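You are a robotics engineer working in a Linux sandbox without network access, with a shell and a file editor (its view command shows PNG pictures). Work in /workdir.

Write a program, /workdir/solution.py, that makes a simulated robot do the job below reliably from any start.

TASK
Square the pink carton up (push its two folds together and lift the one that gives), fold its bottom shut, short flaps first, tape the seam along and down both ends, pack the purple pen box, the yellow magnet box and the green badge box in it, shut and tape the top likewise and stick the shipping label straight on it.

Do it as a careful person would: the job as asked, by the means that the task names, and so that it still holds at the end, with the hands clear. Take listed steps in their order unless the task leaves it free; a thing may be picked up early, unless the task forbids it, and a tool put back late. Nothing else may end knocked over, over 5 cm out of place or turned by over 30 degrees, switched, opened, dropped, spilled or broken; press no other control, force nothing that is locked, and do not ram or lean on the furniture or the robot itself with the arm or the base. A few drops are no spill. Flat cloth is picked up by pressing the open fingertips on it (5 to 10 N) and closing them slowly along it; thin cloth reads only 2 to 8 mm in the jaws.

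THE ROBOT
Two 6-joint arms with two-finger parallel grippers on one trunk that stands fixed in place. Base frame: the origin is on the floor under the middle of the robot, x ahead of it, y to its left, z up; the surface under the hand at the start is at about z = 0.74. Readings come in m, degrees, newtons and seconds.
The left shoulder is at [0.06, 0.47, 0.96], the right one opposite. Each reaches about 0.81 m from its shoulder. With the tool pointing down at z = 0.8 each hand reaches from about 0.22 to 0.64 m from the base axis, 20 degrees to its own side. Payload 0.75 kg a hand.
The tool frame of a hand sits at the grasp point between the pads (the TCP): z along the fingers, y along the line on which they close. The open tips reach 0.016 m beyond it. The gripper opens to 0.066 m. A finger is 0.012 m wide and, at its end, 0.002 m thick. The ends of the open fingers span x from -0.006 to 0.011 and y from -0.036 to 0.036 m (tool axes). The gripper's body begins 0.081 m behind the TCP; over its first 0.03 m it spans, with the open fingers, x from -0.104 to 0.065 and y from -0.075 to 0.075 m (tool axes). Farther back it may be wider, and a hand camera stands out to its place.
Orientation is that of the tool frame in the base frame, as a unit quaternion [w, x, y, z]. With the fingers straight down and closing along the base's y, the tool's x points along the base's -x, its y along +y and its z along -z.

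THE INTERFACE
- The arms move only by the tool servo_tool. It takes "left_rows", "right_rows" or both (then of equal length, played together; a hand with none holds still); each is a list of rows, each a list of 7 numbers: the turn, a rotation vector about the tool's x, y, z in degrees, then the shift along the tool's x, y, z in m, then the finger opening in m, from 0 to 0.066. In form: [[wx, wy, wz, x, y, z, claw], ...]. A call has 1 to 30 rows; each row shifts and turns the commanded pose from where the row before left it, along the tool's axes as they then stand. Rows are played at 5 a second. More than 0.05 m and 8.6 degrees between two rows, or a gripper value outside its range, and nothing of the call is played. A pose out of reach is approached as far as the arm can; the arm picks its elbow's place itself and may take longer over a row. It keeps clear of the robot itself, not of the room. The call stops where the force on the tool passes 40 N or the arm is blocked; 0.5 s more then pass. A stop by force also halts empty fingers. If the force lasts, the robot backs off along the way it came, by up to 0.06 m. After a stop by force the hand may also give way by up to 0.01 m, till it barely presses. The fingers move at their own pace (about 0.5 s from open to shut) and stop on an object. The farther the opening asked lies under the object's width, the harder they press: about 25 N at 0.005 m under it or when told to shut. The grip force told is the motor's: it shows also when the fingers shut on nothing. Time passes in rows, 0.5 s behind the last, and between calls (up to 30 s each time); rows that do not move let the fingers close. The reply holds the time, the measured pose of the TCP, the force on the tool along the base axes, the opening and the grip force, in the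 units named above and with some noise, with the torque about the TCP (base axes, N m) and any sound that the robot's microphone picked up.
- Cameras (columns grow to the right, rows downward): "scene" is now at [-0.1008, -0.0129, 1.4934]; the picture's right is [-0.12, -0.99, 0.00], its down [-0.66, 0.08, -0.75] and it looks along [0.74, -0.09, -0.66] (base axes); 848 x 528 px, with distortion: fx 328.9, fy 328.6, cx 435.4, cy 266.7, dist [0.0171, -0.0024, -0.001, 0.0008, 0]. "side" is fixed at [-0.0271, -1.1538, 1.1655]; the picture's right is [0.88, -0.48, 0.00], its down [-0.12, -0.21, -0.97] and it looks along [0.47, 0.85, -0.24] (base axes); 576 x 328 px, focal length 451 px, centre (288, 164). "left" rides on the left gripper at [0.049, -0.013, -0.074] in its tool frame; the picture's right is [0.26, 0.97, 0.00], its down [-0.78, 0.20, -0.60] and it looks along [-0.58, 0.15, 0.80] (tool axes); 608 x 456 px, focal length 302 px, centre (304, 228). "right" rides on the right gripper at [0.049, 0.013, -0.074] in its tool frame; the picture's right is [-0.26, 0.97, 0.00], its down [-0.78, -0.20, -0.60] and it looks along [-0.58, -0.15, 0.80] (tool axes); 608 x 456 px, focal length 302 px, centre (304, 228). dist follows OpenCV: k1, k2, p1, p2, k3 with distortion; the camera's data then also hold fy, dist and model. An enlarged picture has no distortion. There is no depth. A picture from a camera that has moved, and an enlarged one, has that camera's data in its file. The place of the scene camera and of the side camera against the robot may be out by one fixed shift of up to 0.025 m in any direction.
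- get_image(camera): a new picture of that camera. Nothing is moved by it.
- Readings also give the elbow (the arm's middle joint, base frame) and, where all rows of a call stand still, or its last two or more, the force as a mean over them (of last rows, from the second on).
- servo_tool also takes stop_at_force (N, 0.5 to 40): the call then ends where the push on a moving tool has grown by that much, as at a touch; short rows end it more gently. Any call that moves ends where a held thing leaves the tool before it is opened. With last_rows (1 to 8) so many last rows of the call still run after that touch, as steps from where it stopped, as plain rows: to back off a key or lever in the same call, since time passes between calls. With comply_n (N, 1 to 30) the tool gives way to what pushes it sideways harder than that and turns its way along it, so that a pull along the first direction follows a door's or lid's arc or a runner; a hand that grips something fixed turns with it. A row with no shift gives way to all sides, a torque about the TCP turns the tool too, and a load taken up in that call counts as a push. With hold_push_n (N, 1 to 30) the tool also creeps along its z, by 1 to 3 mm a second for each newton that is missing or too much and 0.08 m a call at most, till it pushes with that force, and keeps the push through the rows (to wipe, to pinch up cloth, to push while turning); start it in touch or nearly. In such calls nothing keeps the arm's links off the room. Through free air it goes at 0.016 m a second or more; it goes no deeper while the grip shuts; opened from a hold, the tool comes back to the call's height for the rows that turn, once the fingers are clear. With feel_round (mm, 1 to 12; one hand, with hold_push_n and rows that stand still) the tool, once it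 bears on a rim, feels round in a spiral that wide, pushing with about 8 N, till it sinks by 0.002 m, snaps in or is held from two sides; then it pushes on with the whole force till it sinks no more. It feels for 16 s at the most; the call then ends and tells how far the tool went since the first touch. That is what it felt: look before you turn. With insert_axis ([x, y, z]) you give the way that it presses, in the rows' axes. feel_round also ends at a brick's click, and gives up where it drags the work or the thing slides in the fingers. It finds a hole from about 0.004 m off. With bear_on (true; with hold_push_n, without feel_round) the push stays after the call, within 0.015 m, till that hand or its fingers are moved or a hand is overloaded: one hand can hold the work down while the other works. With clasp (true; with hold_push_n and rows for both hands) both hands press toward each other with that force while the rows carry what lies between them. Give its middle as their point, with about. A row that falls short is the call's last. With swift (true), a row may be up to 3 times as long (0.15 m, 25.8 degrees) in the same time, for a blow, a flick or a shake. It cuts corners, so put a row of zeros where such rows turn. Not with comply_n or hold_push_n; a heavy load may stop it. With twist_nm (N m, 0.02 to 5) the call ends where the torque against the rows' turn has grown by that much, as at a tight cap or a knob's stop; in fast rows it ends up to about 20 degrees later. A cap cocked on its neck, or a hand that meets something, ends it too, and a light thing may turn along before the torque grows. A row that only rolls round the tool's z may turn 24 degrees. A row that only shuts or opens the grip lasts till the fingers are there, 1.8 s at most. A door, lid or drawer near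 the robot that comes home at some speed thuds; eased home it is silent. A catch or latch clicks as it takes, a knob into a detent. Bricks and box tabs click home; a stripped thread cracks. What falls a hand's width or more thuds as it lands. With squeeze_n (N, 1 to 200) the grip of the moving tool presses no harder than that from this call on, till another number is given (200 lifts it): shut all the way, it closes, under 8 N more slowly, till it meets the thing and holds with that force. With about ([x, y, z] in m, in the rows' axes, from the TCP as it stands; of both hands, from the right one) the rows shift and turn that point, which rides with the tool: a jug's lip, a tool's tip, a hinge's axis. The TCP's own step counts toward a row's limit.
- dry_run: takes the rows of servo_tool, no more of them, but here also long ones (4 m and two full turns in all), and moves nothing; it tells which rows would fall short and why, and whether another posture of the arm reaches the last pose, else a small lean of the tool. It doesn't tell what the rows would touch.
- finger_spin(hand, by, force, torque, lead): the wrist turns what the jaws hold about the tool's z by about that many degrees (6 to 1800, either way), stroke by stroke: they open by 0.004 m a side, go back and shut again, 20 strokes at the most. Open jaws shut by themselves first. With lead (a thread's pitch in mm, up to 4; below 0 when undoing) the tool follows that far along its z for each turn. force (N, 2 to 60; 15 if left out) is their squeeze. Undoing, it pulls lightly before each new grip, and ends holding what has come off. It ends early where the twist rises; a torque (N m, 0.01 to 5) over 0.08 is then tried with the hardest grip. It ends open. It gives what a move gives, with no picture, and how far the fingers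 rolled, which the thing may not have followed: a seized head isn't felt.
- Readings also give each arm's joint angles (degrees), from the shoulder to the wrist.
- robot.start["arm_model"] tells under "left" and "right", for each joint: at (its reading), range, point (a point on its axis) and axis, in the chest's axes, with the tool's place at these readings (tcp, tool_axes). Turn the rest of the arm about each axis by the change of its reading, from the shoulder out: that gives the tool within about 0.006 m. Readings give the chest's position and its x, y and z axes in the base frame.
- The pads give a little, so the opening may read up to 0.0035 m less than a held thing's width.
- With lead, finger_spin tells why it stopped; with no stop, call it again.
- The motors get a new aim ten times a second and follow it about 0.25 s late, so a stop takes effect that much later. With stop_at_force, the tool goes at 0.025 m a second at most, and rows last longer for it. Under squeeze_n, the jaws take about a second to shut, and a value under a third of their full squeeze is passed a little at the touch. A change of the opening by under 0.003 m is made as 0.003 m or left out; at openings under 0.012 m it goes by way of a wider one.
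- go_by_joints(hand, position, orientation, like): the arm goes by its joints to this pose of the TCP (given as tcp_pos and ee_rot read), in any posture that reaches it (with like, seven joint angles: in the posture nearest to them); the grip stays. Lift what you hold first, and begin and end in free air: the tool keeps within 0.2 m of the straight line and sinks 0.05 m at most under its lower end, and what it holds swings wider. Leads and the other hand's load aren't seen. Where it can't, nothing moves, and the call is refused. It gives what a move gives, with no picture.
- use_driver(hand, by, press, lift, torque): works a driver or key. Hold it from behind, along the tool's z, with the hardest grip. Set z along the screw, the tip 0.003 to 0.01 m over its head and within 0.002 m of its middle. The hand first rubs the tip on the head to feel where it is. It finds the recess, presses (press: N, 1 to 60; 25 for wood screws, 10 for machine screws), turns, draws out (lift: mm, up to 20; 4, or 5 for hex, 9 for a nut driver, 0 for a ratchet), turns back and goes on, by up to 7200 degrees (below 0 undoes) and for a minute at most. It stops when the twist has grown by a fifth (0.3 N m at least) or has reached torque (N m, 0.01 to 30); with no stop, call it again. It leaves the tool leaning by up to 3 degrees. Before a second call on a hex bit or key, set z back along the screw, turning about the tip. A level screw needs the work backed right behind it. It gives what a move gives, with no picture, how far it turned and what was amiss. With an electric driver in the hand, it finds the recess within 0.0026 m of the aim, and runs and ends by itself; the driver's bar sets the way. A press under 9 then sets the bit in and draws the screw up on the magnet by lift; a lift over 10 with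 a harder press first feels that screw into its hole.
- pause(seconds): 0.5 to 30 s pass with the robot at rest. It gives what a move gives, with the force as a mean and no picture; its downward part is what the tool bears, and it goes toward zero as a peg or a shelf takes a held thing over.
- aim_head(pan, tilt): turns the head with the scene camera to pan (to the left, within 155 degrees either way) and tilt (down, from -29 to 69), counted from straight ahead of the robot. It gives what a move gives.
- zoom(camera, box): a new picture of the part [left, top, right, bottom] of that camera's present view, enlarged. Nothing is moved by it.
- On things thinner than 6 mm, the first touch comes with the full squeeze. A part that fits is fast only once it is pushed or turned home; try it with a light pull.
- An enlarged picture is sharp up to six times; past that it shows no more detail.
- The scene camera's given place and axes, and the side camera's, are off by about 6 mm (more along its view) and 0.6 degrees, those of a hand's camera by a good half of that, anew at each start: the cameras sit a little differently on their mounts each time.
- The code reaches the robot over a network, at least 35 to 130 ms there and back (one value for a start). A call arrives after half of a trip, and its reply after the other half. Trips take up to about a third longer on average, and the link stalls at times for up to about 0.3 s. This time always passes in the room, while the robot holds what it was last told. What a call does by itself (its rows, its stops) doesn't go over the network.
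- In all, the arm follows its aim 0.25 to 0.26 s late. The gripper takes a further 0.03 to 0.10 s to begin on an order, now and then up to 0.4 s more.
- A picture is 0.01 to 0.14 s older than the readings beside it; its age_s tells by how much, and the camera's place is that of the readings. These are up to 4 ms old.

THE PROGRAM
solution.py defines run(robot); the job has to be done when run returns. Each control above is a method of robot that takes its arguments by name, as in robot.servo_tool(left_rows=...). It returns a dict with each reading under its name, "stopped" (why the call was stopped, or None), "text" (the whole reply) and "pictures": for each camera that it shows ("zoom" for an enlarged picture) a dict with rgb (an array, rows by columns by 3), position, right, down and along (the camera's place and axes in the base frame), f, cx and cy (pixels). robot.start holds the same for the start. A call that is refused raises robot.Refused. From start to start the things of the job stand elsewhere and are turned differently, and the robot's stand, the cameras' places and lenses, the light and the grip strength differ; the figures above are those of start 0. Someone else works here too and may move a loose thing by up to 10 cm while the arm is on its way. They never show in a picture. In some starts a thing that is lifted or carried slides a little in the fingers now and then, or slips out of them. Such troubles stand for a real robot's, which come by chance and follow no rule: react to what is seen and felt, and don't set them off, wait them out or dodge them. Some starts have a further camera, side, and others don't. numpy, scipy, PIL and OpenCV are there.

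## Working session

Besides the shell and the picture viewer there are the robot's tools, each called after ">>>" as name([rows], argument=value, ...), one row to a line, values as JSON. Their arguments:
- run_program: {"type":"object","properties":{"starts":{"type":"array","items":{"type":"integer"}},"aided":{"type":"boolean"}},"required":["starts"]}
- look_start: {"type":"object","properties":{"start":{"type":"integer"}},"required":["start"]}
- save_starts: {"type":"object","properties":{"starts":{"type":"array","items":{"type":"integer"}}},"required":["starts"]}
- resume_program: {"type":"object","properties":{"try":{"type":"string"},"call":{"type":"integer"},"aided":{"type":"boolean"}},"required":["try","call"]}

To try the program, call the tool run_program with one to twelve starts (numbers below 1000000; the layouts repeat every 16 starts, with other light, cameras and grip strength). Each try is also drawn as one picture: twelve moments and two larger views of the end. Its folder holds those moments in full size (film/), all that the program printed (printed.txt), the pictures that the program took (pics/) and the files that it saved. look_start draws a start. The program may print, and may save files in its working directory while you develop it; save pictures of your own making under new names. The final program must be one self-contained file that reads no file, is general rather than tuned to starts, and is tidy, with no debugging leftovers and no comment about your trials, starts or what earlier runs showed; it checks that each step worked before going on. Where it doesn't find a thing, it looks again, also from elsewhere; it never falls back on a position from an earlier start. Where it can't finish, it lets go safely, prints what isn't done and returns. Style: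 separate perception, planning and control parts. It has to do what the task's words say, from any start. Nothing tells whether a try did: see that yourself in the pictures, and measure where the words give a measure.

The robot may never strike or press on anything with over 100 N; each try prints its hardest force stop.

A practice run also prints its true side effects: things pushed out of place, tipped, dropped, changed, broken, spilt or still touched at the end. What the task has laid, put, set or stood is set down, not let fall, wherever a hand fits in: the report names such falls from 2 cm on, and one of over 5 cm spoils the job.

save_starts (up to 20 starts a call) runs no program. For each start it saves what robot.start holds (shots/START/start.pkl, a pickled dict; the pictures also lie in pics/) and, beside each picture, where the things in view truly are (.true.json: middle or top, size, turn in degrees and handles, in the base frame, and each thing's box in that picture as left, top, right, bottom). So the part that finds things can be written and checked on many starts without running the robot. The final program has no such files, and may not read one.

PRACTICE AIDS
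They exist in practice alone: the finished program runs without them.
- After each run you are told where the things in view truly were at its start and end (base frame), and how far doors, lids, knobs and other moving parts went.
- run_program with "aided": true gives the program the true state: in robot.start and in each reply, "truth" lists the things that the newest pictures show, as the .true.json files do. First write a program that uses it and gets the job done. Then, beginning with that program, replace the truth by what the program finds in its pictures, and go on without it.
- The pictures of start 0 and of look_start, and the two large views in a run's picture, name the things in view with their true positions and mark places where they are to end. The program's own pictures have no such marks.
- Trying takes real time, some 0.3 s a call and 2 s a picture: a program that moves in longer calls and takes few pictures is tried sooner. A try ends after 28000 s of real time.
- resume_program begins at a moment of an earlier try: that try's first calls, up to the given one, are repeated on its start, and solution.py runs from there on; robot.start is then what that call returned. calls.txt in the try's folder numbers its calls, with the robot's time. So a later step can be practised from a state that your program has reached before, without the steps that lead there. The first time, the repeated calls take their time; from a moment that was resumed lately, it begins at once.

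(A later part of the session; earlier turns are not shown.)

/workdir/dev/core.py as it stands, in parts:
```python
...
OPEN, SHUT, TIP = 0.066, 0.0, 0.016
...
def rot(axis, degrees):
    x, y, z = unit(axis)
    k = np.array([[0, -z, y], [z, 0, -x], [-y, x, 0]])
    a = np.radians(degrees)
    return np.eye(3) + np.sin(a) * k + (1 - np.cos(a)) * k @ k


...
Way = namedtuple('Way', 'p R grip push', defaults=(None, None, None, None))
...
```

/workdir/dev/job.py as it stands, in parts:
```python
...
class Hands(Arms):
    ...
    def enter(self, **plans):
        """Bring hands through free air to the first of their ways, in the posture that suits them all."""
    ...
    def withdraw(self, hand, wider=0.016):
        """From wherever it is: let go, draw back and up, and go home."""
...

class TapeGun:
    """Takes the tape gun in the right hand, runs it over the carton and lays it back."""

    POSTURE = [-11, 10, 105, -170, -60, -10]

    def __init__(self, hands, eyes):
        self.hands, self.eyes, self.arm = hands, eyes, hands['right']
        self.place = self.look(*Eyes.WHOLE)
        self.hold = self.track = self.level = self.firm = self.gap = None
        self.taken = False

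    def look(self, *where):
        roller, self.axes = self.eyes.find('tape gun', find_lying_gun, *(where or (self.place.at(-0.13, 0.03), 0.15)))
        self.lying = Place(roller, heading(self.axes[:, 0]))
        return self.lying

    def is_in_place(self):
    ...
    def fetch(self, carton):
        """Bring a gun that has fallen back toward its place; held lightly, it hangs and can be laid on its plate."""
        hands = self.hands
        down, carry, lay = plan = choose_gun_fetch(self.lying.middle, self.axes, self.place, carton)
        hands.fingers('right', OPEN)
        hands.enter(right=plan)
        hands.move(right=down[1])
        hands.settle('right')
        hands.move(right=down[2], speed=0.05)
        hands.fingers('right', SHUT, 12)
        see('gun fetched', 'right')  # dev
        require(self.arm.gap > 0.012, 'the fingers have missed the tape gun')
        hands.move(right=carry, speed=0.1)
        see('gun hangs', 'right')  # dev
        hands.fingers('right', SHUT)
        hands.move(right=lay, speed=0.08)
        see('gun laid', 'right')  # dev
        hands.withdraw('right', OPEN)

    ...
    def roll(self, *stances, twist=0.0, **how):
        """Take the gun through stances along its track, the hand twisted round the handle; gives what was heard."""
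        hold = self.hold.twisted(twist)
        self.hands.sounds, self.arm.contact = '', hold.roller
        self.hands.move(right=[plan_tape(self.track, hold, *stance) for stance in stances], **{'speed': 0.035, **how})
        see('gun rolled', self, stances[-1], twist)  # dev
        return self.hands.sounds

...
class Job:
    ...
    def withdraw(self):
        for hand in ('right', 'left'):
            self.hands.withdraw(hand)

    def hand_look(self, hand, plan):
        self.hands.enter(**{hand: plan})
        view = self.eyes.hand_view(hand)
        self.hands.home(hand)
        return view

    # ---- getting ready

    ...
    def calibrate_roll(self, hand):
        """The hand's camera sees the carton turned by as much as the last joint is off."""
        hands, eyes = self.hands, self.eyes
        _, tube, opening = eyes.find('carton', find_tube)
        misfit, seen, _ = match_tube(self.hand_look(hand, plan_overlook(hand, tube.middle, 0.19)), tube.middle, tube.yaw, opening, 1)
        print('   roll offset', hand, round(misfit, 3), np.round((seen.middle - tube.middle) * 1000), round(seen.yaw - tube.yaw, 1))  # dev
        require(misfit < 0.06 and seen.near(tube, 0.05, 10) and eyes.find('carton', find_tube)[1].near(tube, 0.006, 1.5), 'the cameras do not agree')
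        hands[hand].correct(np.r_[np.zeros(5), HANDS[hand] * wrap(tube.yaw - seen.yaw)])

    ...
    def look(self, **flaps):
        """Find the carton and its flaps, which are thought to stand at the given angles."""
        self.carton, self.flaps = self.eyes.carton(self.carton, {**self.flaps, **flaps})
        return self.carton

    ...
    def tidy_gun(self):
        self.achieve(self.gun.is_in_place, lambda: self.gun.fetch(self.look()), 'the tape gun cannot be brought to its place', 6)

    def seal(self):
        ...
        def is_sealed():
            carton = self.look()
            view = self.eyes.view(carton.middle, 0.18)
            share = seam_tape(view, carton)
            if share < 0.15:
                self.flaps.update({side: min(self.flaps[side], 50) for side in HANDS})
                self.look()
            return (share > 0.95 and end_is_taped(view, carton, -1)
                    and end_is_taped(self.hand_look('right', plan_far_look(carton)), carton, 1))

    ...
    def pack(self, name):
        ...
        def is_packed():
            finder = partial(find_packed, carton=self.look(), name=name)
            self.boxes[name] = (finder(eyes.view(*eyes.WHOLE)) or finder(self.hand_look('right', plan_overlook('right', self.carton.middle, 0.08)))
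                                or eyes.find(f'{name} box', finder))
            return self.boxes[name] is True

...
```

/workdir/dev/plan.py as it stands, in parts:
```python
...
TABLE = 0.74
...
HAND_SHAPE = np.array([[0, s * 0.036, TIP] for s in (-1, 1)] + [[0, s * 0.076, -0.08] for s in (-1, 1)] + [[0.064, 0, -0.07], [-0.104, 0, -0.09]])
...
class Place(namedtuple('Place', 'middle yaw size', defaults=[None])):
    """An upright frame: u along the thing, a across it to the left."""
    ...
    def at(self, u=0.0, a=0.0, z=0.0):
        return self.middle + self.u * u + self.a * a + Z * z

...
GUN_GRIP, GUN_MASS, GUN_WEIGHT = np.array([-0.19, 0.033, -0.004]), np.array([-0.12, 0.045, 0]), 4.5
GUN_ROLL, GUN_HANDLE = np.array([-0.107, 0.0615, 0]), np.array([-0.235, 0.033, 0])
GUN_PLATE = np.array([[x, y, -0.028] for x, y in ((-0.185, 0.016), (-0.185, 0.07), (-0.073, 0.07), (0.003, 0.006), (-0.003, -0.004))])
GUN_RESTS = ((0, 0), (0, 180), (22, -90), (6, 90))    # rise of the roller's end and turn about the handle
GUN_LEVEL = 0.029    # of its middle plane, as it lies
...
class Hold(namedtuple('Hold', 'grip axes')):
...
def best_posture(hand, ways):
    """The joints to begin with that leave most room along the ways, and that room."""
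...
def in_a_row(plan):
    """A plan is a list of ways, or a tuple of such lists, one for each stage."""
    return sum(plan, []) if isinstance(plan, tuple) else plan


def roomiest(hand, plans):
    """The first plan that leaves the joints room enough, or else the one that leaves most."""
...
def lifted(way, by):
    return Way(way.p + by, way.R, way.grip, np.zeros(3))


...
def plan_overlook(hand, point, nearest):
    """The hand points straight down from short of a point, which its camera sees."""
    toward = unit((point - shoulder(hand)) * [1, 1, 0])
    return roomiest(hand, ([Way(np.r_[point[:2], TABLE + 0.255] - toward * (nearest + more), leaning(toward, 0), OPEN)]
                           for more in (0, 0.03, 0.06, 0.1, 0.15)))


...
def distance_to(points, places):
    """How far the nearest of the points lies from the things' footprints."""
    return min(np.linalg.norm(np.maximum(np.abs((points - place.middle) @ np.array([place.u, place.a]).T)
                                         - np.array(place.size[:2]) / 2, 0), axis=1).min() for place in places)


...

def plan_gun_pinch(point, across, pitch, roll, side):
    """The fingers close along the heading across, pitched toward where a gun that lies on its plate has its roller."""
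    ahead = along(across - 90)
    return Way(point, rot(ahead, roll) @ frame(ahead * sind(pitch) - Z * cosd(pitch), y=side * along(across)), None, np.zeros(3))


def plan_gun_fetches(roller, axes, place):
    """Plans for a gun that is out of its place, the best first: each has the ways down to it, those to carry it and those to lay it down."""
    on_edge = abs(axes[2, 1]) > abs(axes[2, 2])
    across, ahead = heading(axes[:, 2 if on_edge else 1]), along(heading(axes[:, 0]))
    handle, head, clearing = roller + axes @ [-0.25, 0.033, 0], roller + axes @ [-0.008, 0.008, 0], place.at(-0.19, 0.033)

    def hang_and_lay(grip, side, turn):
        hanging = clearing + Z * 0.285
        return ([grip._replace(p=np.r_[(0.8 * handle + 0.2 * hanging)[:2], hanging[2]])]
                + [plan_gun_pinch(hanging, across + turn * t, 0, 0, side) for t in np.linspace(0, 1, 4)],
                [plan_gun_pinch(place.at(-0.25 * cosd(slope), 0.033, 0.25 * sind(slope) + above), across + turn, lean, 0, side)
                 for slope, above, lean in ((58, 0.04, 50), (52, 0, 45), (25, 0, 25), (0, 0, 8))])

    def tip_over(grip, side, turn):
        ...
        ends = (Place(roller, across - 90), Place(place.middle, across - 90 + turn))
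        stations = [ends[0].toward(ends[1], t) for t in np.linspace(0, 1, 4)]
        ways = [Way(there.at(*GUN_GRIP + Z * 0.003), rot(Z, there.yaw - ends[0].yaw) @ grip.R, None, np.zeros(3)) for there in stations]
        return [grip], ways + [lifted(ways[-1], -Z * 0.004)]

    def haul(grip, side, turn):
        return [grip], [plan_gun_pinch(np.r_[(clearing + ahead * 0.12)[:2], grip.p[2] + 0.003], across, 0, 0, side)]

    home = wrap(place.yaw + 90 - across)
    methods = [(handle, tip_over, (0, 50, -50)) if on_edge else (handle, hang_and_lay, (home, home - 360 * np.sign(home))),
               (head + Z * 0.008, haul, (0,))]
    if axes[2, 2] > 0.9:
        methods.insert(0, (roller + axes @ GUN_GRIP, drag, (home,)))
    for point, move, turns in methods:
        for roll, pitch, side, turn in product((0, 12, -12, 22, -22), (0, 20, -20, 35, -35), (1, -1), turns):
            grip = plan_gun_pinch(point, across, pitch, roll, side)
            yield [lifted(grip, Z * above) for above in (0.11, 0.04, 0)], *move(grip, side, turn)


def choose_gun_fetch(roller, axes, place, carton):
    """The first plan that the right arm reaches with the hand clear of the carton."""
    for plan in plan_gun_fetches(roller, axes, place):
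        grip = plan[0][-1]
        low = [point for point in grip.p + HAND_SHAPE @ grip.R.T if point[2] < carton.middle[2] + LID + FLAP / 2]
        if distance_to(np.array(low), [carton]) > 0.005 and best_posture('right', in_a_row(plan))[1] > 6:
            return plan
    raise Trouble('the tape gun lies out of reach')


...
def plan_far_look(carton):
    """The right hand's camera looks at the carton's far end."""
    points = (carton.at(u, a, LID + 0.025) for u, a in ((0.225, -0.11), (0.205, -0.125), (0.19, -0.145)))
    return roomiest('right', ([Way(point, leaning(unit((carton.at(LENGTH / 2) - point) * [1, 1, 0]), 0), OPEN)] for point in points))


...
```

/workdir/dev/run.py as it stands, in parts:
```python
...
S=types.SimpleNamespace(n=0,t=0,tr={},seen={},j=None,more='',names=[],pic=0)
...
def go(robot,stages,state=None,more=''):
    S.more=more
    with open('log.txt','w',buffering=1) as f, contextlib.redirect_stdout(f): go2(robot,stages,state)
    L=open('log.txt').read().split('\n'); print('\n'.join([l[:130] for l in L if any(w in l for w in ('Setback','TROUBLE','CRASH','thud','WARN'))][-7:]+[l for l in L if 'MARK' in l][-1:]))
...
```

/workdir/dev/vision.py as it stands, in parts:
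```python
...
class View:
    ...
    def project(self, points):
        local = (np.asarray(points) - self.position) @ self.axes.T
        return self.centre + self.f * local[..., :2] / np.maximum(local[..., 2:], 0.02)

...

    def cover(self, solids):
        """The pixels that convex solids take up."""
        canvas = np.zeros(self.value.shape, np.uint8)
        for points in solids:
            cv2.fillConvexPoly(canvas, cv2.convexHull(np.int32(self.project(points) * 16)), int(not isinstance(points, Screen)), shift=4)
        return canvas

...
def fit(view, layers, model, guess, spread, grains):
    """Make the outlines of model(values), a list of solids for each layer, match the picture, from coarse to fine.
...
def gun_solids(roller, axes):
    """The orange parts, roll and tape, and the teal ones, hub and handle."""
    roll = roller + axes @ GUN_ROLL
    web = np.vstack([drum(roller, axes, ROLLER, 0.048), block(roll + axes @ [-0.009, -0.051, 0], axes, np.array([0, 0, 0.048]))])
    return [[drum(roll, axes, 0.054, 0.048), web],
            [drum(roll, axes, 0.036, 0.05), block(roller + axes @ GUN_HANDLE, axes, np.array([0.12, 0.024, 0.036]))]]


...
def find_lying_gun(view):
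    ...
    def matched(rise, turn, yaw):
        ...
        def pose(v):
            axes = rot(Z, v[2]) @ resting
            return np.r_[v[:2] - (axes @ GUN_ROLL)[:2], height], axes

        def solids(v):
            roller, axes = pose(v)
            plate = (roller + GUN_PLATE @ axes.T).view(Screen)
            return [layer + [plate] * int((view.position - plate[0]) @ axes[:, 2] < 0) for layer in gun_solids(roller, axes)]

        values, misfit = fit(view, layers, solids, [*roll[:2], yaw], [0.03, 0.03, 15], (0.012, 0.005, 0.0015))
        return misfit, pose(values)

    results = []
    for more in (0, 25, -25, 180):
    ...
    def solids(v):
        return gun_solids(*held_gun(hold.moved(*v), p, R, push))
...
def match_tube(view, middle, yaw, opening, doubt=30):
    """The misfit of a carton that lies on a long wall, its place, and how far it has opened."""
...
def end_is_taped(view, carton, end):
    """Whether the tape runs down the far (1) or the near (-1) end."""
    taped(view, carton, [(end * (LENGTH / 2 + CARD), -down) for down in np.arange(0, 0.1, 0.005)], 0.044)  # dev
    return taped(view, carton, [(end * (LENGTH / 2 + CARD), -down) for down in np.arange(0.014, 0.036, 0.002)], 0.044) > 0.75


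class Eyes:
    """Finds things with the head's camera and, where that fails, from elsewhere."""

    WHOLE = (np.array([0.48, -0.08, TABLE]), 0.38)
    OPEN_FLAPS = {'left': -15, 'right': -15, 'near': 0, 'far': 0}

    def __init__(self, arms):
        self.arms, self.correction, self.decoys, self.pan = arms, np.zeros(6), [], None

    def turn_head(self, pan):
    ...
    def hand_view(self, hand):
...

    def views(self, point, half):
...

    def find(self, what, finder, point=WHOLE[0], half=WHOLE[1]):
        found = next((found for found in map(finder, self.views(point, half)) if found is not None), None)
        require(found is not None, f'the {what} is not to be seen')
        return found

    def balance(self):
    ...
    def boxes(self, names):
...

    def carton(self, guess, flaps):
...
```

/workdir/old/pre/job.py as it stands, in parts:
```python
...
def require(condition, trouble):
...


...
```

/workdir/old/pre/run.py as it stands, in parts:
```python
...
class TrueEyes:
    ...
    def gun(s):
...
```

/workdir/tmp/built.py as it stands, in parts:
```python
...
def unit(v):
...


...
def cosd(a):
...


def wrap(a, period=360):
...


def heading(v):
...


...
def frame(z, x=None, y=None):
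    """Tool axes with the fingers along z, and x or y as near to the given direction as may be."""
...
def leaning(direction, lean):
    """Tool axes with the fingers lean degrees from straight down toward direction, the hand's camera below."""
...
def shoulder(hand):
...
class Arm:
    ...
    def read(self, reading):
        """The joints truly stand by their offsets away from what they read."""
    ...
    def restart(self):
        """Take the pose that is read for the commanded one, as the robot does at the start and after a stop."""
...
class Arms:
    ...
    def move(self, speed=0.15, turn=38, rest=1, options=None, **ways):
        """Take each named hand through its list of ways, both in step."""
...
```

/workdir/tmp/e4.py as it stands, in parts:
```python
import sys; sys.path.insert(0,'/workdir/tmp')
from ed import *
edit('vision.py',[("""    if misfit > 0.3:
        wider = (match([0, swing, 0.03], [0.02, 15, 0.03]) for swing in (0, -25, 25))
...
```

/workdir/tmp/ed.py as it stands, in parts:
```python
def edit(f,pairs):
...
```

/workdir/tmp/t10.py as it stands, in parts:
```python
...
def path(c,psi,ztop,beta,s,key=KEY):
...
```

```bash
cd /workdir; cat tmp/ed.py; cat > tmp/e1.py <<'EOF'
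import sys; sys.path.insert(0,'/workdir/tmp')
from ed import edit
edit('plan.py',[
('''    def haul(grip, side, turn):
        return [grip], [plan_gun_pinch(np.r_[(clearing + ahead * 0.12)[:2], grip.p[2] + 0.003], across, 0, 0, side)]

    home = wrap(place.yaw + 90 - across)
    methods = [(handle, tip_over, (0, 50, -50)) if on_edge else (handle, hang_and_lay, (home, home - 360 * np.sign(home))),
               (head + Z * 0.008, haul, (0,))]
''','''    home = wrap(place.yaw + 90 - across)
    methods = [(handle, tip_over, (0, 50, -50)) if on_edge else (handle, hang_and_lay, (home, home - 360 * np.sign(home)))]
'''),
('''    handle, head, clearing = roller + axes @ [-0.25, 0.033, 0], roller + axes @ [-0.008, 0.008, 0], place.at(-0.19, 0.033)
''','''    handle, clearing = roller + axes @ GUN_TAIL, place.at(*GUN_GRIP[:2])
'''),
('''def choose_gun_fetch(roller, axes, place, carton):
    """The first plan that the right arm reaches with the hand clear of the carton."""
    for plan in plan_gun_fetches(roller, axes, place):
''','''def plan_gun_hauls(roller, axes, place):
    """Plans that only draw the gun nearer, by whatever part of it the leaning hand reaches."""
    for lean, spot, side in product((0, 20, 35, 45, 55), (GUN_TAIL, GUN_GRIP, GUN_HEAD), (1, -1)):
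        point = roller + axes @ spot
        fingers = leaning(unit((point - shoulder('right')) * [1, 1, 0]), lean) @ Z
        R = frame(fingers, y=side * np.cross(fingers, axes[:, 0]))
        grip = Way(point + Z * max(0, TABLE + 0.004 - (point + HAND_SHAPE @ R.T)[:, 2].min()), R, None, np.zeros(3))
        pull = (place.at(*GUN_GRIP[:2]) - point) * [1, 1, 0]
        yield ([lifted(grip, Z * above - fingers * back) for above, back in ((0.06, 0.07), (0, 0.045), (0, 0))],
               [lifted(grip, unit(pull) * np.clip(np.linalg.norm(pull), 0.08, 0.2))], [])


def choose_gun_fetch(roller, axes, place, carton):
    """The first plan that the right arm reaches with the hand clear of the carton."""
    for plan in chain_of(plan_gun_fetches(roller, axes, place), plan_gun_hauls(roller, axes, place)):
'''.replace('chain_of(plan_gun_fetches(roller, axes, place), plan_gun_hauls(roller, axes, place))','(*plan_gun_fetches(roller, axes, place), *plan_gun_hauls(roller, axes, place))')),
('''GUN_ROLL, GUN_HANDLE = np.array([-0.107, 0.0615, 0]), np.array([-0.235, 0.033, 0])
''','''GUN_ROLL, GUN_HANDLE = np.array([-0.107, 0.0615, 0]), np.array([-0.235, 0.033, 0])
GUN_HEAD, GUN_TAIL = np.array([-0.008, 0.008, 0.008]), np.array([-0.25, 0.033, 0])
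'''),
])
edit('job.py',[
('''        hands = self.hands
        down, carry, lay = plan = choose_gun_fetch''','''        hands = self.hands
        self.look(*Eyes.WHOLE)
        self.look(self.lying.middle + self.axes @ GUN_MASS, 0.2)
        down, carry, lay = plan = choose_gun_fetch'''),
('''        require(self.arm.gap > 0.012, 'the fingers have missed the tape gun')''','''        require(self.arm.gap > 0.003, 'the fingers have missed the tape gun')'''),
('''        hands.fingers('right', SHUT)
        hands.move(right=lay, speed=0.08)
''','''        if lay:
            hands.fingers('right', SHUT)
            hands.move(right=lay, speed=0.08)
'''),
])
EOF
python3 tmp/e1.py; cd dev; python3 - <<'EOF'
from job import *
import time
np.set_printoptions(precision=3,suppress=True)
place=Place(np.array([.651,-.496,.769]),-8); carton=Place(np.array([.387,-.108,.876]),-23,(0.248,0.178))
rng=np.random.default_rng(0); bad=0
t=time.time()
for k in range(40):
    rise,turn=GUN_RESTS[k%4]; yaw=rng.uniform(-180,180); axes=rot(Z,yaw)@rot(Y,-rise)@rot(X,turn)
    h=TABLE + 0.004 * cosd(turn) ** 2 - np.vstack(sum(gun_solids(np.zeros(3), rot(Y,-rise)@rot(X,turn)), []))[:, 2].min()
    c=np.array([rng.uniform(.6,.85),rng.uniform(-.55,-.1)]); roller=np.r_[c-(axes@GUN_MASS)[:2],h]
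    try:
        p=choose_gun_fetch(roller,axes,place,carton); g=p[0][-1]
        print(k%4,c,round(yaw),'haul' if not p[2] else 'fetch',round(np.degrees(np.arccos(-g.R[2,2]))),axes.T@(g.p-roller))
    except Trouble: print(k%4,c,round(yaw),'NO')
print(time.time()-t)
EOF
grep -n "" ../runs/129_start77/calls.txt | sed -n 230,242p | cut -c1-100
```

```text
def edit(f,pairs):
    f='/workdir/dev/'+f; s=open(f).read()
    for a,b in pairs:
        assert s.count(a)==1,(f,a,s.count(a)); s=s.replace(a,b)
    open(f,'w').write(s)
def swap(f,first,nxt,new):
    f='/workdir/dev/'+f; s=open(f).read(); a=s.index(first); b=s.index(nxt,a+1)
    open(f,'w').write(s[:a]+new+s[b:])
0 [ 0.667 -0.532] 49 fetch 0 [-0.19   0.033 -0.004]
1 [ 0.803 -0.139] -174 NO
2 [ 0.782 -0.305] 38 fetch 20 [-0.25   0.033 -0.   ]
3 [ 0.804 -0.549] 157 haul 20 [-0.007  0.013  0.008]
0 [ 0.608 -0.222] 129 fetch 23 [-0.19   0.033 -0.004]
1 [ 0.816 -0.306] -117 NO
2 [ 0.706 -0.537] -72 fetch 12 [-0.25   0.033 -0.   ]
3 [ 0.768 -0.259] -135 haul 20 [-0.007  0.015  0.008]
0 [ 0.696 -0.101] 42 fetch 37 [-0.19   0.033 -0.004]
1 [ 0.771 -0.257] 173 haul 20 [-0.008  0.008  0.005]
2 [ 0.697 -0.489] 68 fetch 12 [-0.25   0.033  0.   ]
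3 [ 0.731 -0.41 ] 80 fetch 22 [-0.25   0.033  0.   ]
0 [ 0.822 -0.13 ] -5 NO
1 [ 0.743 -0.405] -51 fetch 23 [-0.25   0.033  0.   ]
2 [ 0.684 -0.374] 34 fetch 0 [-0.25   0.033 -0.   ]
3 [ 0.657 -0.27 ] 140 NO
0 [ 0.808 -0.196] -150 NO
1 [ 0.819 -0.524] -94 NO
2 [ 0.638 -0.347] -59 fetch 0 [-0.25   0.033  0.   ]
3 [ 0.658 -0.527] 107 fetch 29 [-0.25   0.033 -0.   ]
0 [ 0.65  -0.509] -34 fetch 0 [-0.19   0.033 -0.004]
1 [ 0.675 -0.248] 29 fetch 0 [-0.25   0.033  0.   ]
2 [ 0.836 -0.386] -108 NO
3 [ 0.757 -0.133] -142 NO
0 [ 0.839 -0.325] -21 fetch 37 [-0.25   0.033  0.   ]
1 [ 0.755 -0.102] -27 NO
2 [ 0.715 -0.209] 162 haul 20 [-0.008  0.008  0.008]
3 [ 0.732 -0.196] -1 fetch 20 [-0.25   0.033 -0.   ]
0 [ 0.784 -0.23 ] -31 fetch 29 [-0.25   0.033  0.   ]
1 [ 0.629 -0.222] 156 NO
2 [ 0.842 -0.543] 154 haul 35 [-0.008  0.008  0.008]
3 [ 0.845 -0.119] 131 NO
0 [ 0.843 -0.15 ] -126 NO
1 [ 0.72  -0.445] 116 haul 20 [-0.008  0.008 -0.002]
2 [ 0.831 -0.43 ] 109 NO
3 [ 0.711 -0.131] 14 fetch 20 [-0.25   0.033  0.   ]
0 [ 0.783 -0.274] -165 haul 20 [-0.008  0.008  0.008]
1 [ 0.78  -0.543] -170 haul 20 [-0.008  0.008  0.005]
2 [ 0.728 -0.132] 93 NO
3 [ 0.81 -0.52] -156 haul 20 [-0.007  0.015  0.008]
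3.1832008361816406
230:230 362.2 s servo_tool
231:231 367.4 s servo_tool
232:232 371.4 s servo_tool
233:233 374.0 s servo_tool
234:234 374.1 s zoom
235:235 377.7 s go_by_joints
236:236 378.5 s servo_tool
237:237 380.8 s servo_tool
238:238 383.1 s go_by_joints
239:239 383.2 s zoom
240:240 383.8 s zoom
241:241 383.9 s zoom
242:242 384.4 s zoom
```

```bash
cd /workdir; cat > tmp/e1.py <<'EOF'
import sys; sys.path.insert(0,'/workdir/tmp')
from ed import edit
edit('plan.py',[
('''    for lean, spot, side in product((0, 20, 35, 45, 55), (GUN_TAIL, GUN_GRIP, GUN_HEAD), (1, -1)):
''','''    for far, lean, spot, side in product((0.18, 0.1, 0.05), (0, 20, 35, 45, 55, 62), (GUN_TAIL, GUN_GRIP, GUN_HEAD), (1, -1)):
'''),
('''        pull = (place.at(*GUN_GRIP[:2]) - point) * [1, 1, 0]
        yield ([lifted(grip, Z * above - fingers * back) for above, back in ((0.06, 0.07), (0, 0.045), (0, 0))],
               [lifted(grip, unit(pull) * np.clip(np.linalg.norm(pull), 0.08, 0.2))], [])
''','''        yield ([lifted(grip, Z * above - fingers * back) for above, back in ((0.06, 0.05), (0, 0.045), (0, 0))],
               [lifted(grip, unit((place.at(*GUN_GRIP[:2]) - point) * [1, 1, 0]) * far)], [])
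'''),
])
EOF
python3 tmp/e1.py; cd dev; cat > ../tmp/t_haul.py <<'EOF'
import sys; sys.path.insert(0,'/workdir/dev')
from job import *
import time
np.set_printoptions(precision=3,suppress=True)
place=Place(np.array([.651,-.496,.769]),-8); carton=Place(np.array([.387,-.108,.876]),-23,(0.248,0.178))
rng=np.random.default_rng(0); bad=0
t=time.time()
for k in range(40):
    rise,turn=GUN_RESTS[k%4]; yaw=rng.uniform(-180,180); axes=rot(Z,yaw)@rot(Y,-rise)@rot(X,turn)
    h=TABLE + 0.004 * cosd(turn) ** 2 - np.vstack(sum(gun_solids(np.zeros(3), rot(Y,-rise)@rot(X,turn)), []))[:, 2].min()
    c=np.array([rng.uniform(.6,.85),rng.uniform(-.55,-.1)]); roller=np.r_[c-(axes@GUN_MASS)[:2],h]
    try:
        p=choose_gun_fetch(roller,axes,place,carton); g=p[0][-1]
        if not p[2]: print(k%4,c,round(yaw),'haul',round(np.degrees(np.arccos(-g.R[2,2]))),axes.T@(g.p-roller),round(np.linalg.norm(p[1][0].p-g.p),2))
    except Trouble: print(k%4,c,round(yaw),'NO',[round(np.linalg.norm(roller+axes@s-shoulder('right')),2) for s in (GUN_TAIL,GUN_GRIP,GUN_HEAD)])
print(time.time()-t)
EOF
python3 ../tmp/t_haul.py
```

```text
1 [ 0.803 -0.139] -174 haul 62 [-0.008  0.008 -0.001] 0.18
3 [ 0.804 -0.549] 157 haul 20 [-0.007  0.013  0.008] 0.18
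1 [ 0.816 -0.306] -117 NO [np.float64(0.89), np.float64(0.85), np.float64(0.77)]
3 [ 0.768 -0.259] -135 haul 20 [-0.007  0.015  0.008] 0.18
1 [ 0.771 -0.257] 173 haul 20 [-0.008  0.008  0.005] 0.18
0 [ 0.822 -0.13 ] -5 NO [np.float64(0.74), np.float64(0.79), np.float64(0.94)]
3 [ 0.657 -0.27 ] 140 haul 0 [-0.008  0.009  0.008] 0.18
0 [ 0.808 -0.196] -150 haul 62 [-0.008  0.008  0.008] 0.18
1 [ 0.819 -0.524] -94 NO [np.float64(0.81), np.float64(0.8), np.float64(0.83)]
2 [ 0.836 -0.386] -108 haul 55 [-0.008  0.008  0.008] 0.05
3 [ 0.757 -0.133] -142 haul 62 [-0.007  0.018  0.008] 0.18
1 [ 0.755 -0.102] -27 NO [np.float64(0.75), np.float64(0.78), np.float64(0.91)]
2 [ 0.715 -0.209] 162 haul 20 [-0.008  0.008  0.008] 0.18
1 [ 0.629 -0.222] 156 haul 62 [-0.19   0.033 -0.011] 0.18
2 [ 0.842 -0.543] 154 haul 35 [-0.008  0.008  0.008] 0.18
3 [ 0.845 -0.119] 131 NO [np.float64(0.93), np.float64(0.9), np.float64(0.87)]
0 [ 0.843 -0.15 ] -126 NO [np.float64(0.97), np.float64(0.92), np.float64(0.75)]
1 [ 0.72  -0.445] 116 haul 20 [-0.008  0.008 -0.002] 0.18
2 [ 0.831 -0.43 ] 109 haul 55 [-0.008  0.008  0.008] 0.05
0 [ 0.783 -0.274] -165 haul 20 [-0.008  0.008  0.008] 0.18
1 [ 0.78  -0.543] -170 haul 20 [-0.008  0.008  0.005] 0.18
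2 [ 0.728 -0.132] 93 NO [np.float64(0.73), np.float64(0.75), np.float64(0.79)]
3 [ 0.81 -0.52] -156 haul 20 [-0.007  0.015  0.008] 0.18
3.7872066497802734
```

```bash
cd /workdir; cat >> tmp/t_haul.py <<'EOF'
for k,c,yaw in ((0,[.822,-.13],-5),(2,[.728,-.132],93),(0,[.843,-.15],-126)):
    rise,turn=GUN_RESTS[k%4]; axes=rot(Z,yaw)@rot(Y,-rise)@rot(X,turn)
    h=TABLE + 0.004 * cosd(turn) ** 2 - np.vstack(sum(gun_solids(np.zeros(3), rot(Y,-rise)@rot(X,turn)), []))[:, 2].min()
    roller=np.r_[c-(axes@GUN_MASS)[:2],h]; out=[]
    for plan in plan_gun_hauls(roller,axes,place):
        grip = plan[0][-1]
        low = [point for point in grip.p + HAND_SHAPE @ grip.R.T if point[2] < carton.middle[2] + LID + FLAP / 2]
        r=best_posture('right', in_a_row(plan))[1]
        if r>-50: out.append((round(np.degrees(np.arccos(-grip.R[2,2]))),round(float(distance_to(np.array(low), [carton])),3),round(r)))
    print(out)
EOF
python3 tmp/t_haul.py | tail -3 | cut -c1-600
```

```text
[(35, 0.04, -6), (35, 0.083, -6), (45, 0.036, -8), (45, 0.079, -8), (55, 0.033, -4), (55, 0.077, -4), (62, 0.032, 3), (62, 0.075, 3), (62, 0.131, -40), (35, 0.04, -6), (35, 0.083, -6), (45, 0.036, -5), (45, 0.079, 1), (55, 0.033, -8), (55, 0.077, -8), (62, 0.032, 3), (62, 0.075, 3), (62, 0.131, -28), (35, 0.04, -6), (35, 0.083, -6), (45, 0.036, 4), (45, 0.079, 4), (55, 0.033, -8), (55, 0.077, -8), (62, 0.032, 3), (62, 0.075, 3), (62, 0.131, -28)]
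[(35, 0.156, 1), (35, 0.156, 1), (45, 0.153, -39), (45, 0.153, -39), (45, 0.134, -1), (45, 0.134, -5), (55, 0.153, -4), (55, 0.153, -4), (55, 0.134, -4), (55, 0.134, -4), (62, 0.154, 5), (62, 0.149, 5), (62, 0.135, -1), (62, 0.129, -1), (35, 0.156, 1), (35, 0.156, 1), (45, 0.153, -4), (45, 0.153, -4), (45, 0.134, 3), (45, 0.134, 3), (55, 0.153, -4), (55, 0.153, -4), (55, 0.134, -4), (55, 0.134, -4), (62, 0.154, 5), (62, 0.149, 5), (62, 0.135, -1), (62, 0.129, -1), (35, 0.156, 1), (35, 0.156, 1), (45, 0.153, 5), (45, 0.153, 5), (45, 0.134, 3), (45, 0.134, 3), (55, 0.153, -4), (55, 0.153, -4), (
[(45, 0.145, -6), (45, 0.145, -6), (55, 0.145, -2), (55, 0.145, -2), (62, 0.148, -1), (62, 0.148, -1), (45, 0.145, -1), (45, 0.145, -1), (55, 0.145, -2), (55, 0.145, -2), (62, 0.148, -1), (62, 0.148, -1), (45, 0.145, -1), (45, 0.145, -1), (55, 0.145, -2), (55, 0.145, -2), (62, 0.148, -1), (62, 0.148, -1)]
```

```bash
cd /workdir; cat > tmp/e1.py <<'EOF'
import sys; sys.path.insert(0,'/workdir/tmp')
from ed import edit
edit('plan.py',[
('''    for plan in (*plan_gun_fetches(roller, axes, place), *plan_gun_hauls(roller, axes, place)):
''','''    for room, plan in product((6, 1), (*plan_gun_fetches(roller, axes, place), *plan_gun_hauls(roller, axes, place))):
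'''),
("best_posture('right', in_a_row(plan))[1] > 6:","best_posture('right', in_a_row(plan))[1] > room:"),
("(0, 20, 35, 45, 55, 62), (GUN_TAIL","(0, 20, 35, 45, 55, 65), (GUN_TAIL"),
])
EOF
python3 tmp/e1.py; python3 tmp/t_haul.py | grep -E "NO|^[0-9.]+$"
cat > solution.py <<'EOF'
import sys; sys.path.insert(0,'/workdir/dev')
from run import *
def fix(j):
    S.n=233
    for a in j.hands.arm.values(): a.read(j.hands.robot.start) if a.hand+'_tcp_pos' in j.hands.robot.start else 0; a.restart()
    j.gun.taken=True; j.withdraw(); j.look(left=55,right=55); j.tidy_gun()
def run(robot): go(robot,[fix],'/workdir/runs/129_start77/long.pkl','')
EOF
```

```text
1 [ 0.819 -0.524] -94 NO [np.float64(0.81), np.float64(0.8), np.float64(0.83)]
3 [ 0.845 -0.119] 131 NO [np.float64(0.93), np.float64(0.9), np.float64(0.87)]
3.7333412170410156
```

>>> resume_program(try="129_start77", call=233, aided=true)

```text
start 77: the program ran to its end; ended at 556 s after 160 calls; force stops 0; side effects: none; picture: runs/131_start77/film.png
truly, at the start (base frame, m): pink carton middle [0.47, -0.055, 0.742], turned -90.0 degrees; purple pen box middle [0.456, 0.25, 0.755], turned 31.0 degrees; pink carton inside top [0.425, -0.055, 0.828], turned -90.0 degrees; yellow magnet box middle [0.355, 0.136, 0.756], turned 7.0 degrees; green badge box middle [0.515, 0.128, 0.758], turned -87.0 degrees; shipping label middle [0.6, 0.17, 0.815], turned -90.0 degrees; pink carton left bottom flap middle [0.38, -0.02, 0.749], turned to 0.0 degrees (shut 90.0, open 0.0); pink carton front bottom flap middle [0.376, -0.055, 0.742], turned to 0.0 degrees (shut 90.0, open 0.0); pink carton left wall middle [0.47, -0.02, 0.749], turned to 2.0 degrees (shut 90.0, open 0.0); pink carton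 back bottom flap middle [0.376, -0.225, 0.752], turned to 0.0 degrees (shut 90.0, open 0.0); pink carton back wall middle [0.47, -0.225, 0.752], turned to 178.0 degrees (shut 90.0, open 0.0); pink carton left top flap middle [0.56, -0.02, 0.749], turned to 0.0 degrees (shut 90.0, open 0.0); pink carton front top flap middle [0.564, -0.055, 0.742], turned to 0.0 degrees (shut 90.0, open 0.0); pink carton back top flap middle [0.564, -0.225, 0.752], turned to 0.0 degrees (shut 90.0, open 0.0); label feeder middle [0.626, 0.17, 0.777], turned -90.0 degrees
truly, at the end (base frame, m): pink carton middle [0.35, -0.187, 0.876], turned -23.0 degrees; purple pen box middle [0.514, 0.271, 0.755], turned 30.0 degrees; pink carton inside top [0.385, -0.107, 0.921], turned -23.0 degrees; yellow magnet box middle [0.416, 0.348, 0.756], turned -15.0 degrees; green badge box middle [0.495, 0.428, 0.758], turned -105.0 degrees; shipping label middle [0.6, 0.17, 0.815], turned -90.0 degrees; pink carton front bottom flap middle [0.364, -0.155, 0.953], turned to 53.4 degrees (shut 90.0, open 0.0); pink carton right bottom flap middle [0.461, -0.138, 0.918], turned to 96.6 degrees (shut 90.0, open 0.0); pink carton right wall middle [0.5, -0.157, 0.876], turned to 87.7 degrees (shut 90.0, open 0.0); pink carton front top flap middle [0.351, -0.186, 0.783], turned to 1.7 degrees (shut 90.0, open 0.0); pink carton left bottom flap middle [0.315, -0.079, 0.922], turned to 91.4 degrees (shut 90.0, open 0.0); pink carton back bottom flap middle [0.411, -0.062, 0.953], turned to 53.5 degrees (shut 90.0, open 0.0)
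truly, parts that move: pink carton left bottom flap turns from 90 (shut) to 0 (open) degrees: 0 at the start, 0 to 148.7 on the way, 91.4 at the end; pink carton front bottom flap turns from 90 (shut) to 0 (open) degrees: 0 at the start, -38.2 to 90.3 on the way, 53.4 at the end; pink carton left wall turns from 90 (shut) to 0 (open) degrees: 2 at the start, 2 to 135 on the way, 87.7 at the end; pink carton back bottom flap turns from 90 (shut) to 0 (open) degrees: 0 at the start, -42.6 to 90.4 on the way, 53.5 at the end; pink carton back wall turns from 90 (shut) to 0 (open) degrees: 178 at the start, 45 to 178 on the way, 92.3 at the end; pink carton left top flap turns from 90 (shut) to 0 (open) degrees: 0 at the start, 0 to 0 on the way, 0 at the end; pink carton front top flap turns from 90 (shut) to 0 (open) degrees: 0 at the start, -0.9 to 3.3 on the way, 1.7 at the end; pink carton back top flap turns from 90 (shut) to 0 (open) degrees: 0 at the start, 0 to 3.2 on the way, 1.8 at the end
Setback: the fingers have missed the tape gun
Setback: the fingers have missed the tape gun
Setback: the fingers have missed the tape gun
CRASH ValueError('operands could not be broadcast together with shapes (170,2) (160,2) ') [('find_lying_gun', 303), ('matched', 29
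```

```bash
cd /workdir; grep -v -E "room|true |carton \[" runs/131_start77/log.txt | cut -c1-200 | head -40
```

```text
   gun misfit [0.64, 0.65, 1.88, 1.17, 0.86, 0.97] [ 0.57  -0.219  0.892] [ 0.4 -0.9  0. ]
   gun misfit [0.61, 0.62, 1.83, 1.07, 0.8, 0.92] [ 0.57  -0.223  0.892] [ 0.4 -0.9  0. ]
   gun misfit [0.83, 0.89, 0.67, 0.98, 0.77, 0.71] [ 0.708 -0.104  0.769] [0. 0. 1.]
   gun misfit [0.63, 0.66, 1.87, 1.19, 0.86, 1.0] [ 0.57  -0.221  0.892] [ 0.4 -0.9  0. ]
   gun misfit [0.65, 0.66, 1.87, 1.16, 0.84, 0.96] [ 0.526 -0.214  0.752] [0.1 1.  0. ]
   gun misfit [0.6, 0.62, 1.81, 1.06, 0.79, 0.94] [ 0.57  -0.222  0.892] [ 0.4 -0.9  0. ]
   gun misfit [0.83, 0.89, 0.67, 0.99, 0.78, 0.71] [ 0.708 -0.105  0.769] [0. 0. 1.]
   gun misfit [0.63, 0.67, 2.09, 1.35, 0.87, 0.98] [ 0.571 -0.221  0.892] [ 0.4 -0.9  0. ]
   gun misfit [0.63, 0.66, 2.05, 1.17, 0.85, 0.99] [ 0.57  -0.22   0.892] [ 0.4 -0.9  0. ]
   gun misfit [0.61, 0.63, 1.75, 1.04, 0.78, 0.91] [ 0.57  -0.222  0.892] [ 0.4 -0.9  0. ]
   gun misfit [0.83, 0.89, 0.67, 0.99, 0.77, 0.71] [ 0.709 -0.105  0.769] [0. 0. 1.]
   gun fetched   R [ 758 -351  775] miss [ 0  2 -2] F [-3 -1  1] gap 0.0 call 281
Setback: the fingers have missed the tape gun
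   gun misfit [0.65, 0.66, 1.85, 1.15, 0.86, 0.98] [ 0.569 -0.22   0.892] [ 0.4 -0.9  0. ]
   gun misfit [0.61, 0.62, 1.72, 1.04, 0.78, 0.92] [ 0.569 -0.222  0.892] [ 0.4 -0.9  0. ]
   gun misfit [0.99, 0.29, 1.27, 0.31, 1.82, 0.24] [ 0.588 -0.205  0.892] [ 0.4 -0.9  0. ]
   gun misfit [0.65, 0.67, 1.9, 1.15, 0.85, 1.0] [ 0.57  -0.222  0.892] [ 0.4 -0.9  0. ]
   gun misfit [0.67, 0.67, 1.87, 1.16, 0.86, 1.01] [ 0.526 -0.214  0.752] [0.1 1.  0. ]
   gun misfit [0.63, 0.63, 1.8, 1.03, 0.79, 0.89] [ 0.57  -0.223  0.892] [ 0.4 -0.9  0. ]
   gun misfit [0.3, 1.24, 0.73, 0.72, 1.16, 0.72] [ 0.629 -0.169  0.892] [ 0.4 -0.9  0. ]
   gun misfit [0.63, 0.66, 2.0, 1.35, 0.85, 0.93] [ 0.571 -0.221  0.892] [ 0.4 -0.9  0. ]
   gun misfit [0.64, 0.65, 2.02, 1.17, 0.83, 0.99] [ 0.57  -0.219  0.892] [ 0.4 -0.9  0. ]
   gun misfit [0.62, 0.61, 1.75, 1.02, 0.78, 0.85] [ 0.526 -0.215  0.752] [0.1 1.  0. ]
   gun misfit [0.28, 1.23, 0.7, 0.69, 1.19, 0.73] [ 0.659 -0.165  0.892] [ 0.4 -0.9  0. ]
   gun fetched   R [ 636 -376  748] miss [-3  2 -5] F [-3  0  1] gap 0.0 call 331
Setback: the fingers have missed the tape gun
   gun misfit [0.64, 0.67, 1.85, 1.16, 0.86, 0.95] [ 0.57  -0.22   0.892] [ 0.4 -0.9  0. ]
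   gun misfit [0.61, 0.62, 1.85, 1.05, 0.79, 0.92] [ 0.57  -0.223  0.892] [ 0.4 -0.9  0. ]
   gun misfit [0.39, 1.48, 0.73, 0.78, 1.24, 0.74] [ 0.577 -0.225  0.892] [ 0.4 -0.9  0. ]
   gun misfit [0.66, 0.67, 1.87, 1.17, 0.85, 1.0] [ 0.526 -0.213  0.752] [0.1 1.  0. ]
   gun misfit [0.66, 0.67, 1.83, 1.18, 0.87, 0.97] [ 0.569 -0.224  0.892] [ 0.4 -0.9  0. ]
   gun misfit [0.61, 0.62, 1.8, 1.07, 0.79, 0.92] [ 0.571 -0.224  0.892] [ 0.4 -0.9  0. ]
   gun misfit [0.37, 1.49, 0.73, 0.76, 1.23, 0.76] [ 0.577 -0.226  0.892] [ 0.4 -0.9  0. ]
   gun misfit [0.62, 0.66, 2.03, 1.34, 0.85, 1.11] [ 0.571 -0.223  0.892] [ 0.4 -0.9  0. ]
   gun misfit [0.66, 0.66, 1.85, 1.15, 0.85, 0.97] [ 0.526 -0.214  0.752] [0.1 1.  0. ]
   gun misfit [0.59, 0.6, 1.76, 1.07, 0.79, 0.91] [ 0.57  -0.223  0.892] [ 0.4 -0.9  0. ]
   gun misfit [0.39, 0.96, 0.76, 0.77, 1.21, 0.76] [ 0.578 -0.223  0.892] [ 0.4 -0.9  0. ]
   gun fetched   R [ 588 -228  869] miss [4 1 3] F [-1  0  1] gap 0.0 call 381
Setback: the fingers have missed the tape gun
   gun misfit [0.63, 0.69, 0.9, 1.29, 0.83, 0.81] [ 0.596 -0.218  0.892] [ 0.4 -0.9  0. ]
```

View /workdir/runs/131_start77/film.png

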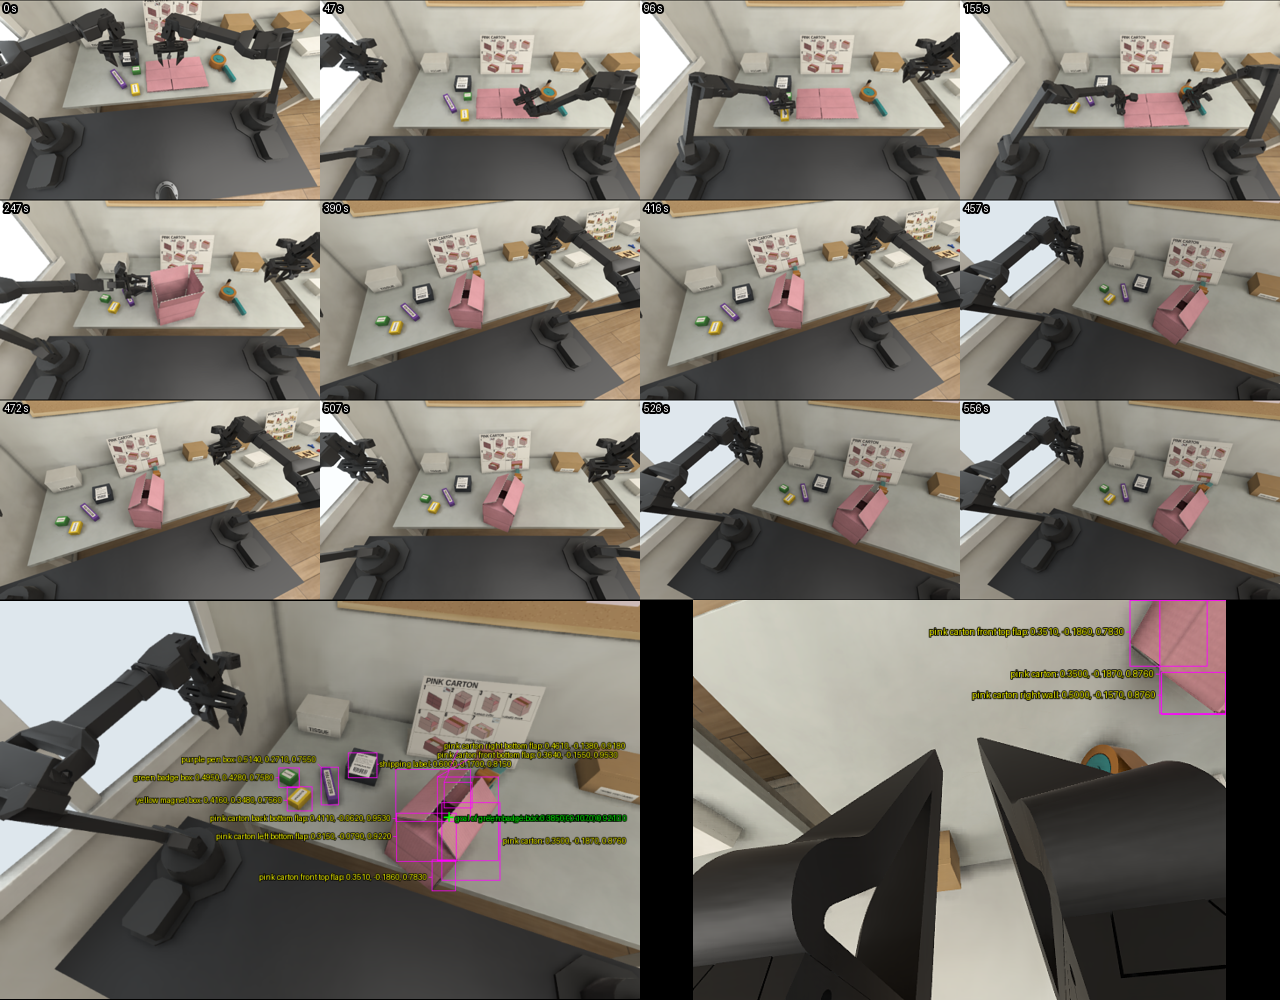

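```bash
cd /workdir; cat > tmp/e1.py <<'EOF'
import sys; sys.path.insert(0,'/workdir/tmp')
from ed import edit, swap
edit('plan.py',[
('''def plan_gun_pinch(point''','''def plan_gun_look(point):
    """From high up, past the carton, the right hand's camera sees a point above its fingers."""
    toward = unit((point - shoulder('right')) * [1, 1, 0])
    return roomiest('right', ([Way(point + Z * 0.41 - toward * short, leaning(toward, heading([0.46, short + 0.06]) - 12), OPEN)]
                              for short in (0.2, 0.27, 0.34, 0.42)))


def plan_gun_pinch(point'''),
])
edit('vision.py',[
('''        def solids(v):
            roller, axes = pose(v)
            plate = (roller + GUN_PLATE @ axes.T).view(Screen)
            return [layer + [plate] * int((view.position - plate[0]) @ axes[:, 2] < 0) for layer in gun_solids(roller, axes)]

        values, misfit = fit(view, layers, solids, [*roll[:2], yaw], [0.03, 0.03, 15], (0.012, 0.005, 0.0015))
        return misfit, pose(values)
''','''        def solids(v):
            roller, axes = pose(v)
            return [layer + [(roller + GUN_PLATE @ axes.T).view(Screen)] * plate_in_front for layer in gun_solids(roller, axes)]

        plate_in_front = int((view.position - roll) @ rot(Z, yaw) @ resting @ Z < -GUN_LEVEL)
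        values, misfit = fit(view, layers, solids, [*roll[:2], yaw], [0.03, 0.03, 15], (0.012, 0.005, 0.0015))
        roller, axes = pose(values)
        return misfit + (not view.shows(roller + np.array([GUN_TAIL, GUN_ROLL]) @ axes.T)), (roller, axes)
'''),
('''    def cover(self, solids):
''','''    def shows(self, points):
        """Whether the points lie in the picture, and not behind the carton."""
        pixels = np.int32(self.project(points))
        return np.all((pixels >= 0) & (pixels < self.value.shape[::-1])) and not self.masks['pink'][pixels[:, 1], pixels[:, 0]].any()

    def cover(self, solids):
'''),
])
edit('job.py',[
('''        self.hands, self.eyes, self.arm = hands, eyes, hands['right']
        self.place = self.look(*Eyes.WHOLE)
''','''        self.hands, self.eyes, self.arm = hands, eyes, hands['right']
        self.place = None
        self.place = self.look()
'''),
('''    def look(self, *where):
        roller, self.axes = self.eyes.find('tape gun', find_lying_gun, *(where or (self.place.at(-0.13, 0.03), 0.15)))
        self.lying = Place(roller, heading(self.axes[:, 0]))
        return self.lying
''','''    def views(self):
        """Its place, the table round that, and from the right hand what the carton hides."""
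        if self.place:
            yield self.eyes.view(self.place.at(*GUN_MASS), 0.15)
        yield from (self.eyes.view(np.array([0.58, -0.35, TABLE]), 0.3, pan) for pan in (0, -25))
        for x, y in ((0.7, -0.2), (0.7, -0.42), (0.68, 0.05), (0.5, -0.3)):
            yield hand_look(self.hands, self.eyes, 'right', plan_gun_look(np.array([x, y, TABLE])))

    def look(self):
        roller, self.axes = first_found('tape gun', find_lying_gun, self.views())
        self.lying = Place(roller, heading(self.axes[:, 0]))
        return self.lying
'''),
('''        self.look(*Eyes.WHOLE)
        self.look(self.lying.middle + self.axes @ GUN_MASS, 0.2)
''',''),
('''    def hand_look(self, hand, plan):
        self.hands.enter(**{hand: plan})
        view = self.eyes.hand_view(hand)
        self.hands.home(hand)
        return view

''',''),
('''class TapeGun:
''','''def hand_look(hands, eyes, hand, plan):
    hands.enter(**{hand: plan})
    view = eyes.hand_view(hand)
    hands.home(hand)
    return view


class TapeGun:
'''),
("match_tube(self.hand_look(hand, plan","match_tube(hand_look(hands, eyes, hand, plan"),
("end_is_taped(self.hand_look('right', plan_far_look(carton))","end_is_taped(hand_look(self.hands, self.eyes, 'right', plan_far_look(carton))"),
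('''            self.boxes[name] = (finder(eyes.view(*eyes.WHOLE)) or finder(self.hand_look('right', plan_overlook('right', self.carton.middle, 0.08)))
''','''            self.boxes[name] = (finder(eyes.view(*eyes.WHOLE))
                                or finder(hand_look(hands, eyes, 'right', plan_overlook('right', self.carton.middle, 0.08)))
'''),
])
edit('vision.py',[
('''        found = next((found for found in map(finder, self.views(point, half)) if found is not None), None)
        require(found is not None, f'the {what} is not to be seen')
        return found
''','''        return first_found(what, finder, self.views(point, half))
'''),
('''class Eyes:
''','''def first_found(what, finder, views):
    found = next((found for found in map(finder, views) if found is not None), None)
    require(found is not None, f'the {what} is not to be seen')
    return found


class Eyes:
'''),
])
EOF
python3 tmp/e1.py; grep -n "hand_look" dev/job.py | cut -c1-170
```

```text
59:def hand_look(hands, eyes, hand, plan):
84:            yield hand_look(self.hands, self.eyes, 'right', plan_gun_look(np.array([x, y, TABLE])))
337:        misfit, seen, _ = match_tube(hand_look(hands, eyes, hand, plan_overlook(hand, tube.middle, 0.19)), tube.middle, tube.yaw, opening, 1)
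627:                    and end_is_taped(hand_look(self.hands, self.eyes, 'right', plan_far_look(carton)), carton, 1))
678:                                or finder(hand_look(hands, eyes, 'right', plan_overlook('right', self.carton.middle, 0.08)))
```

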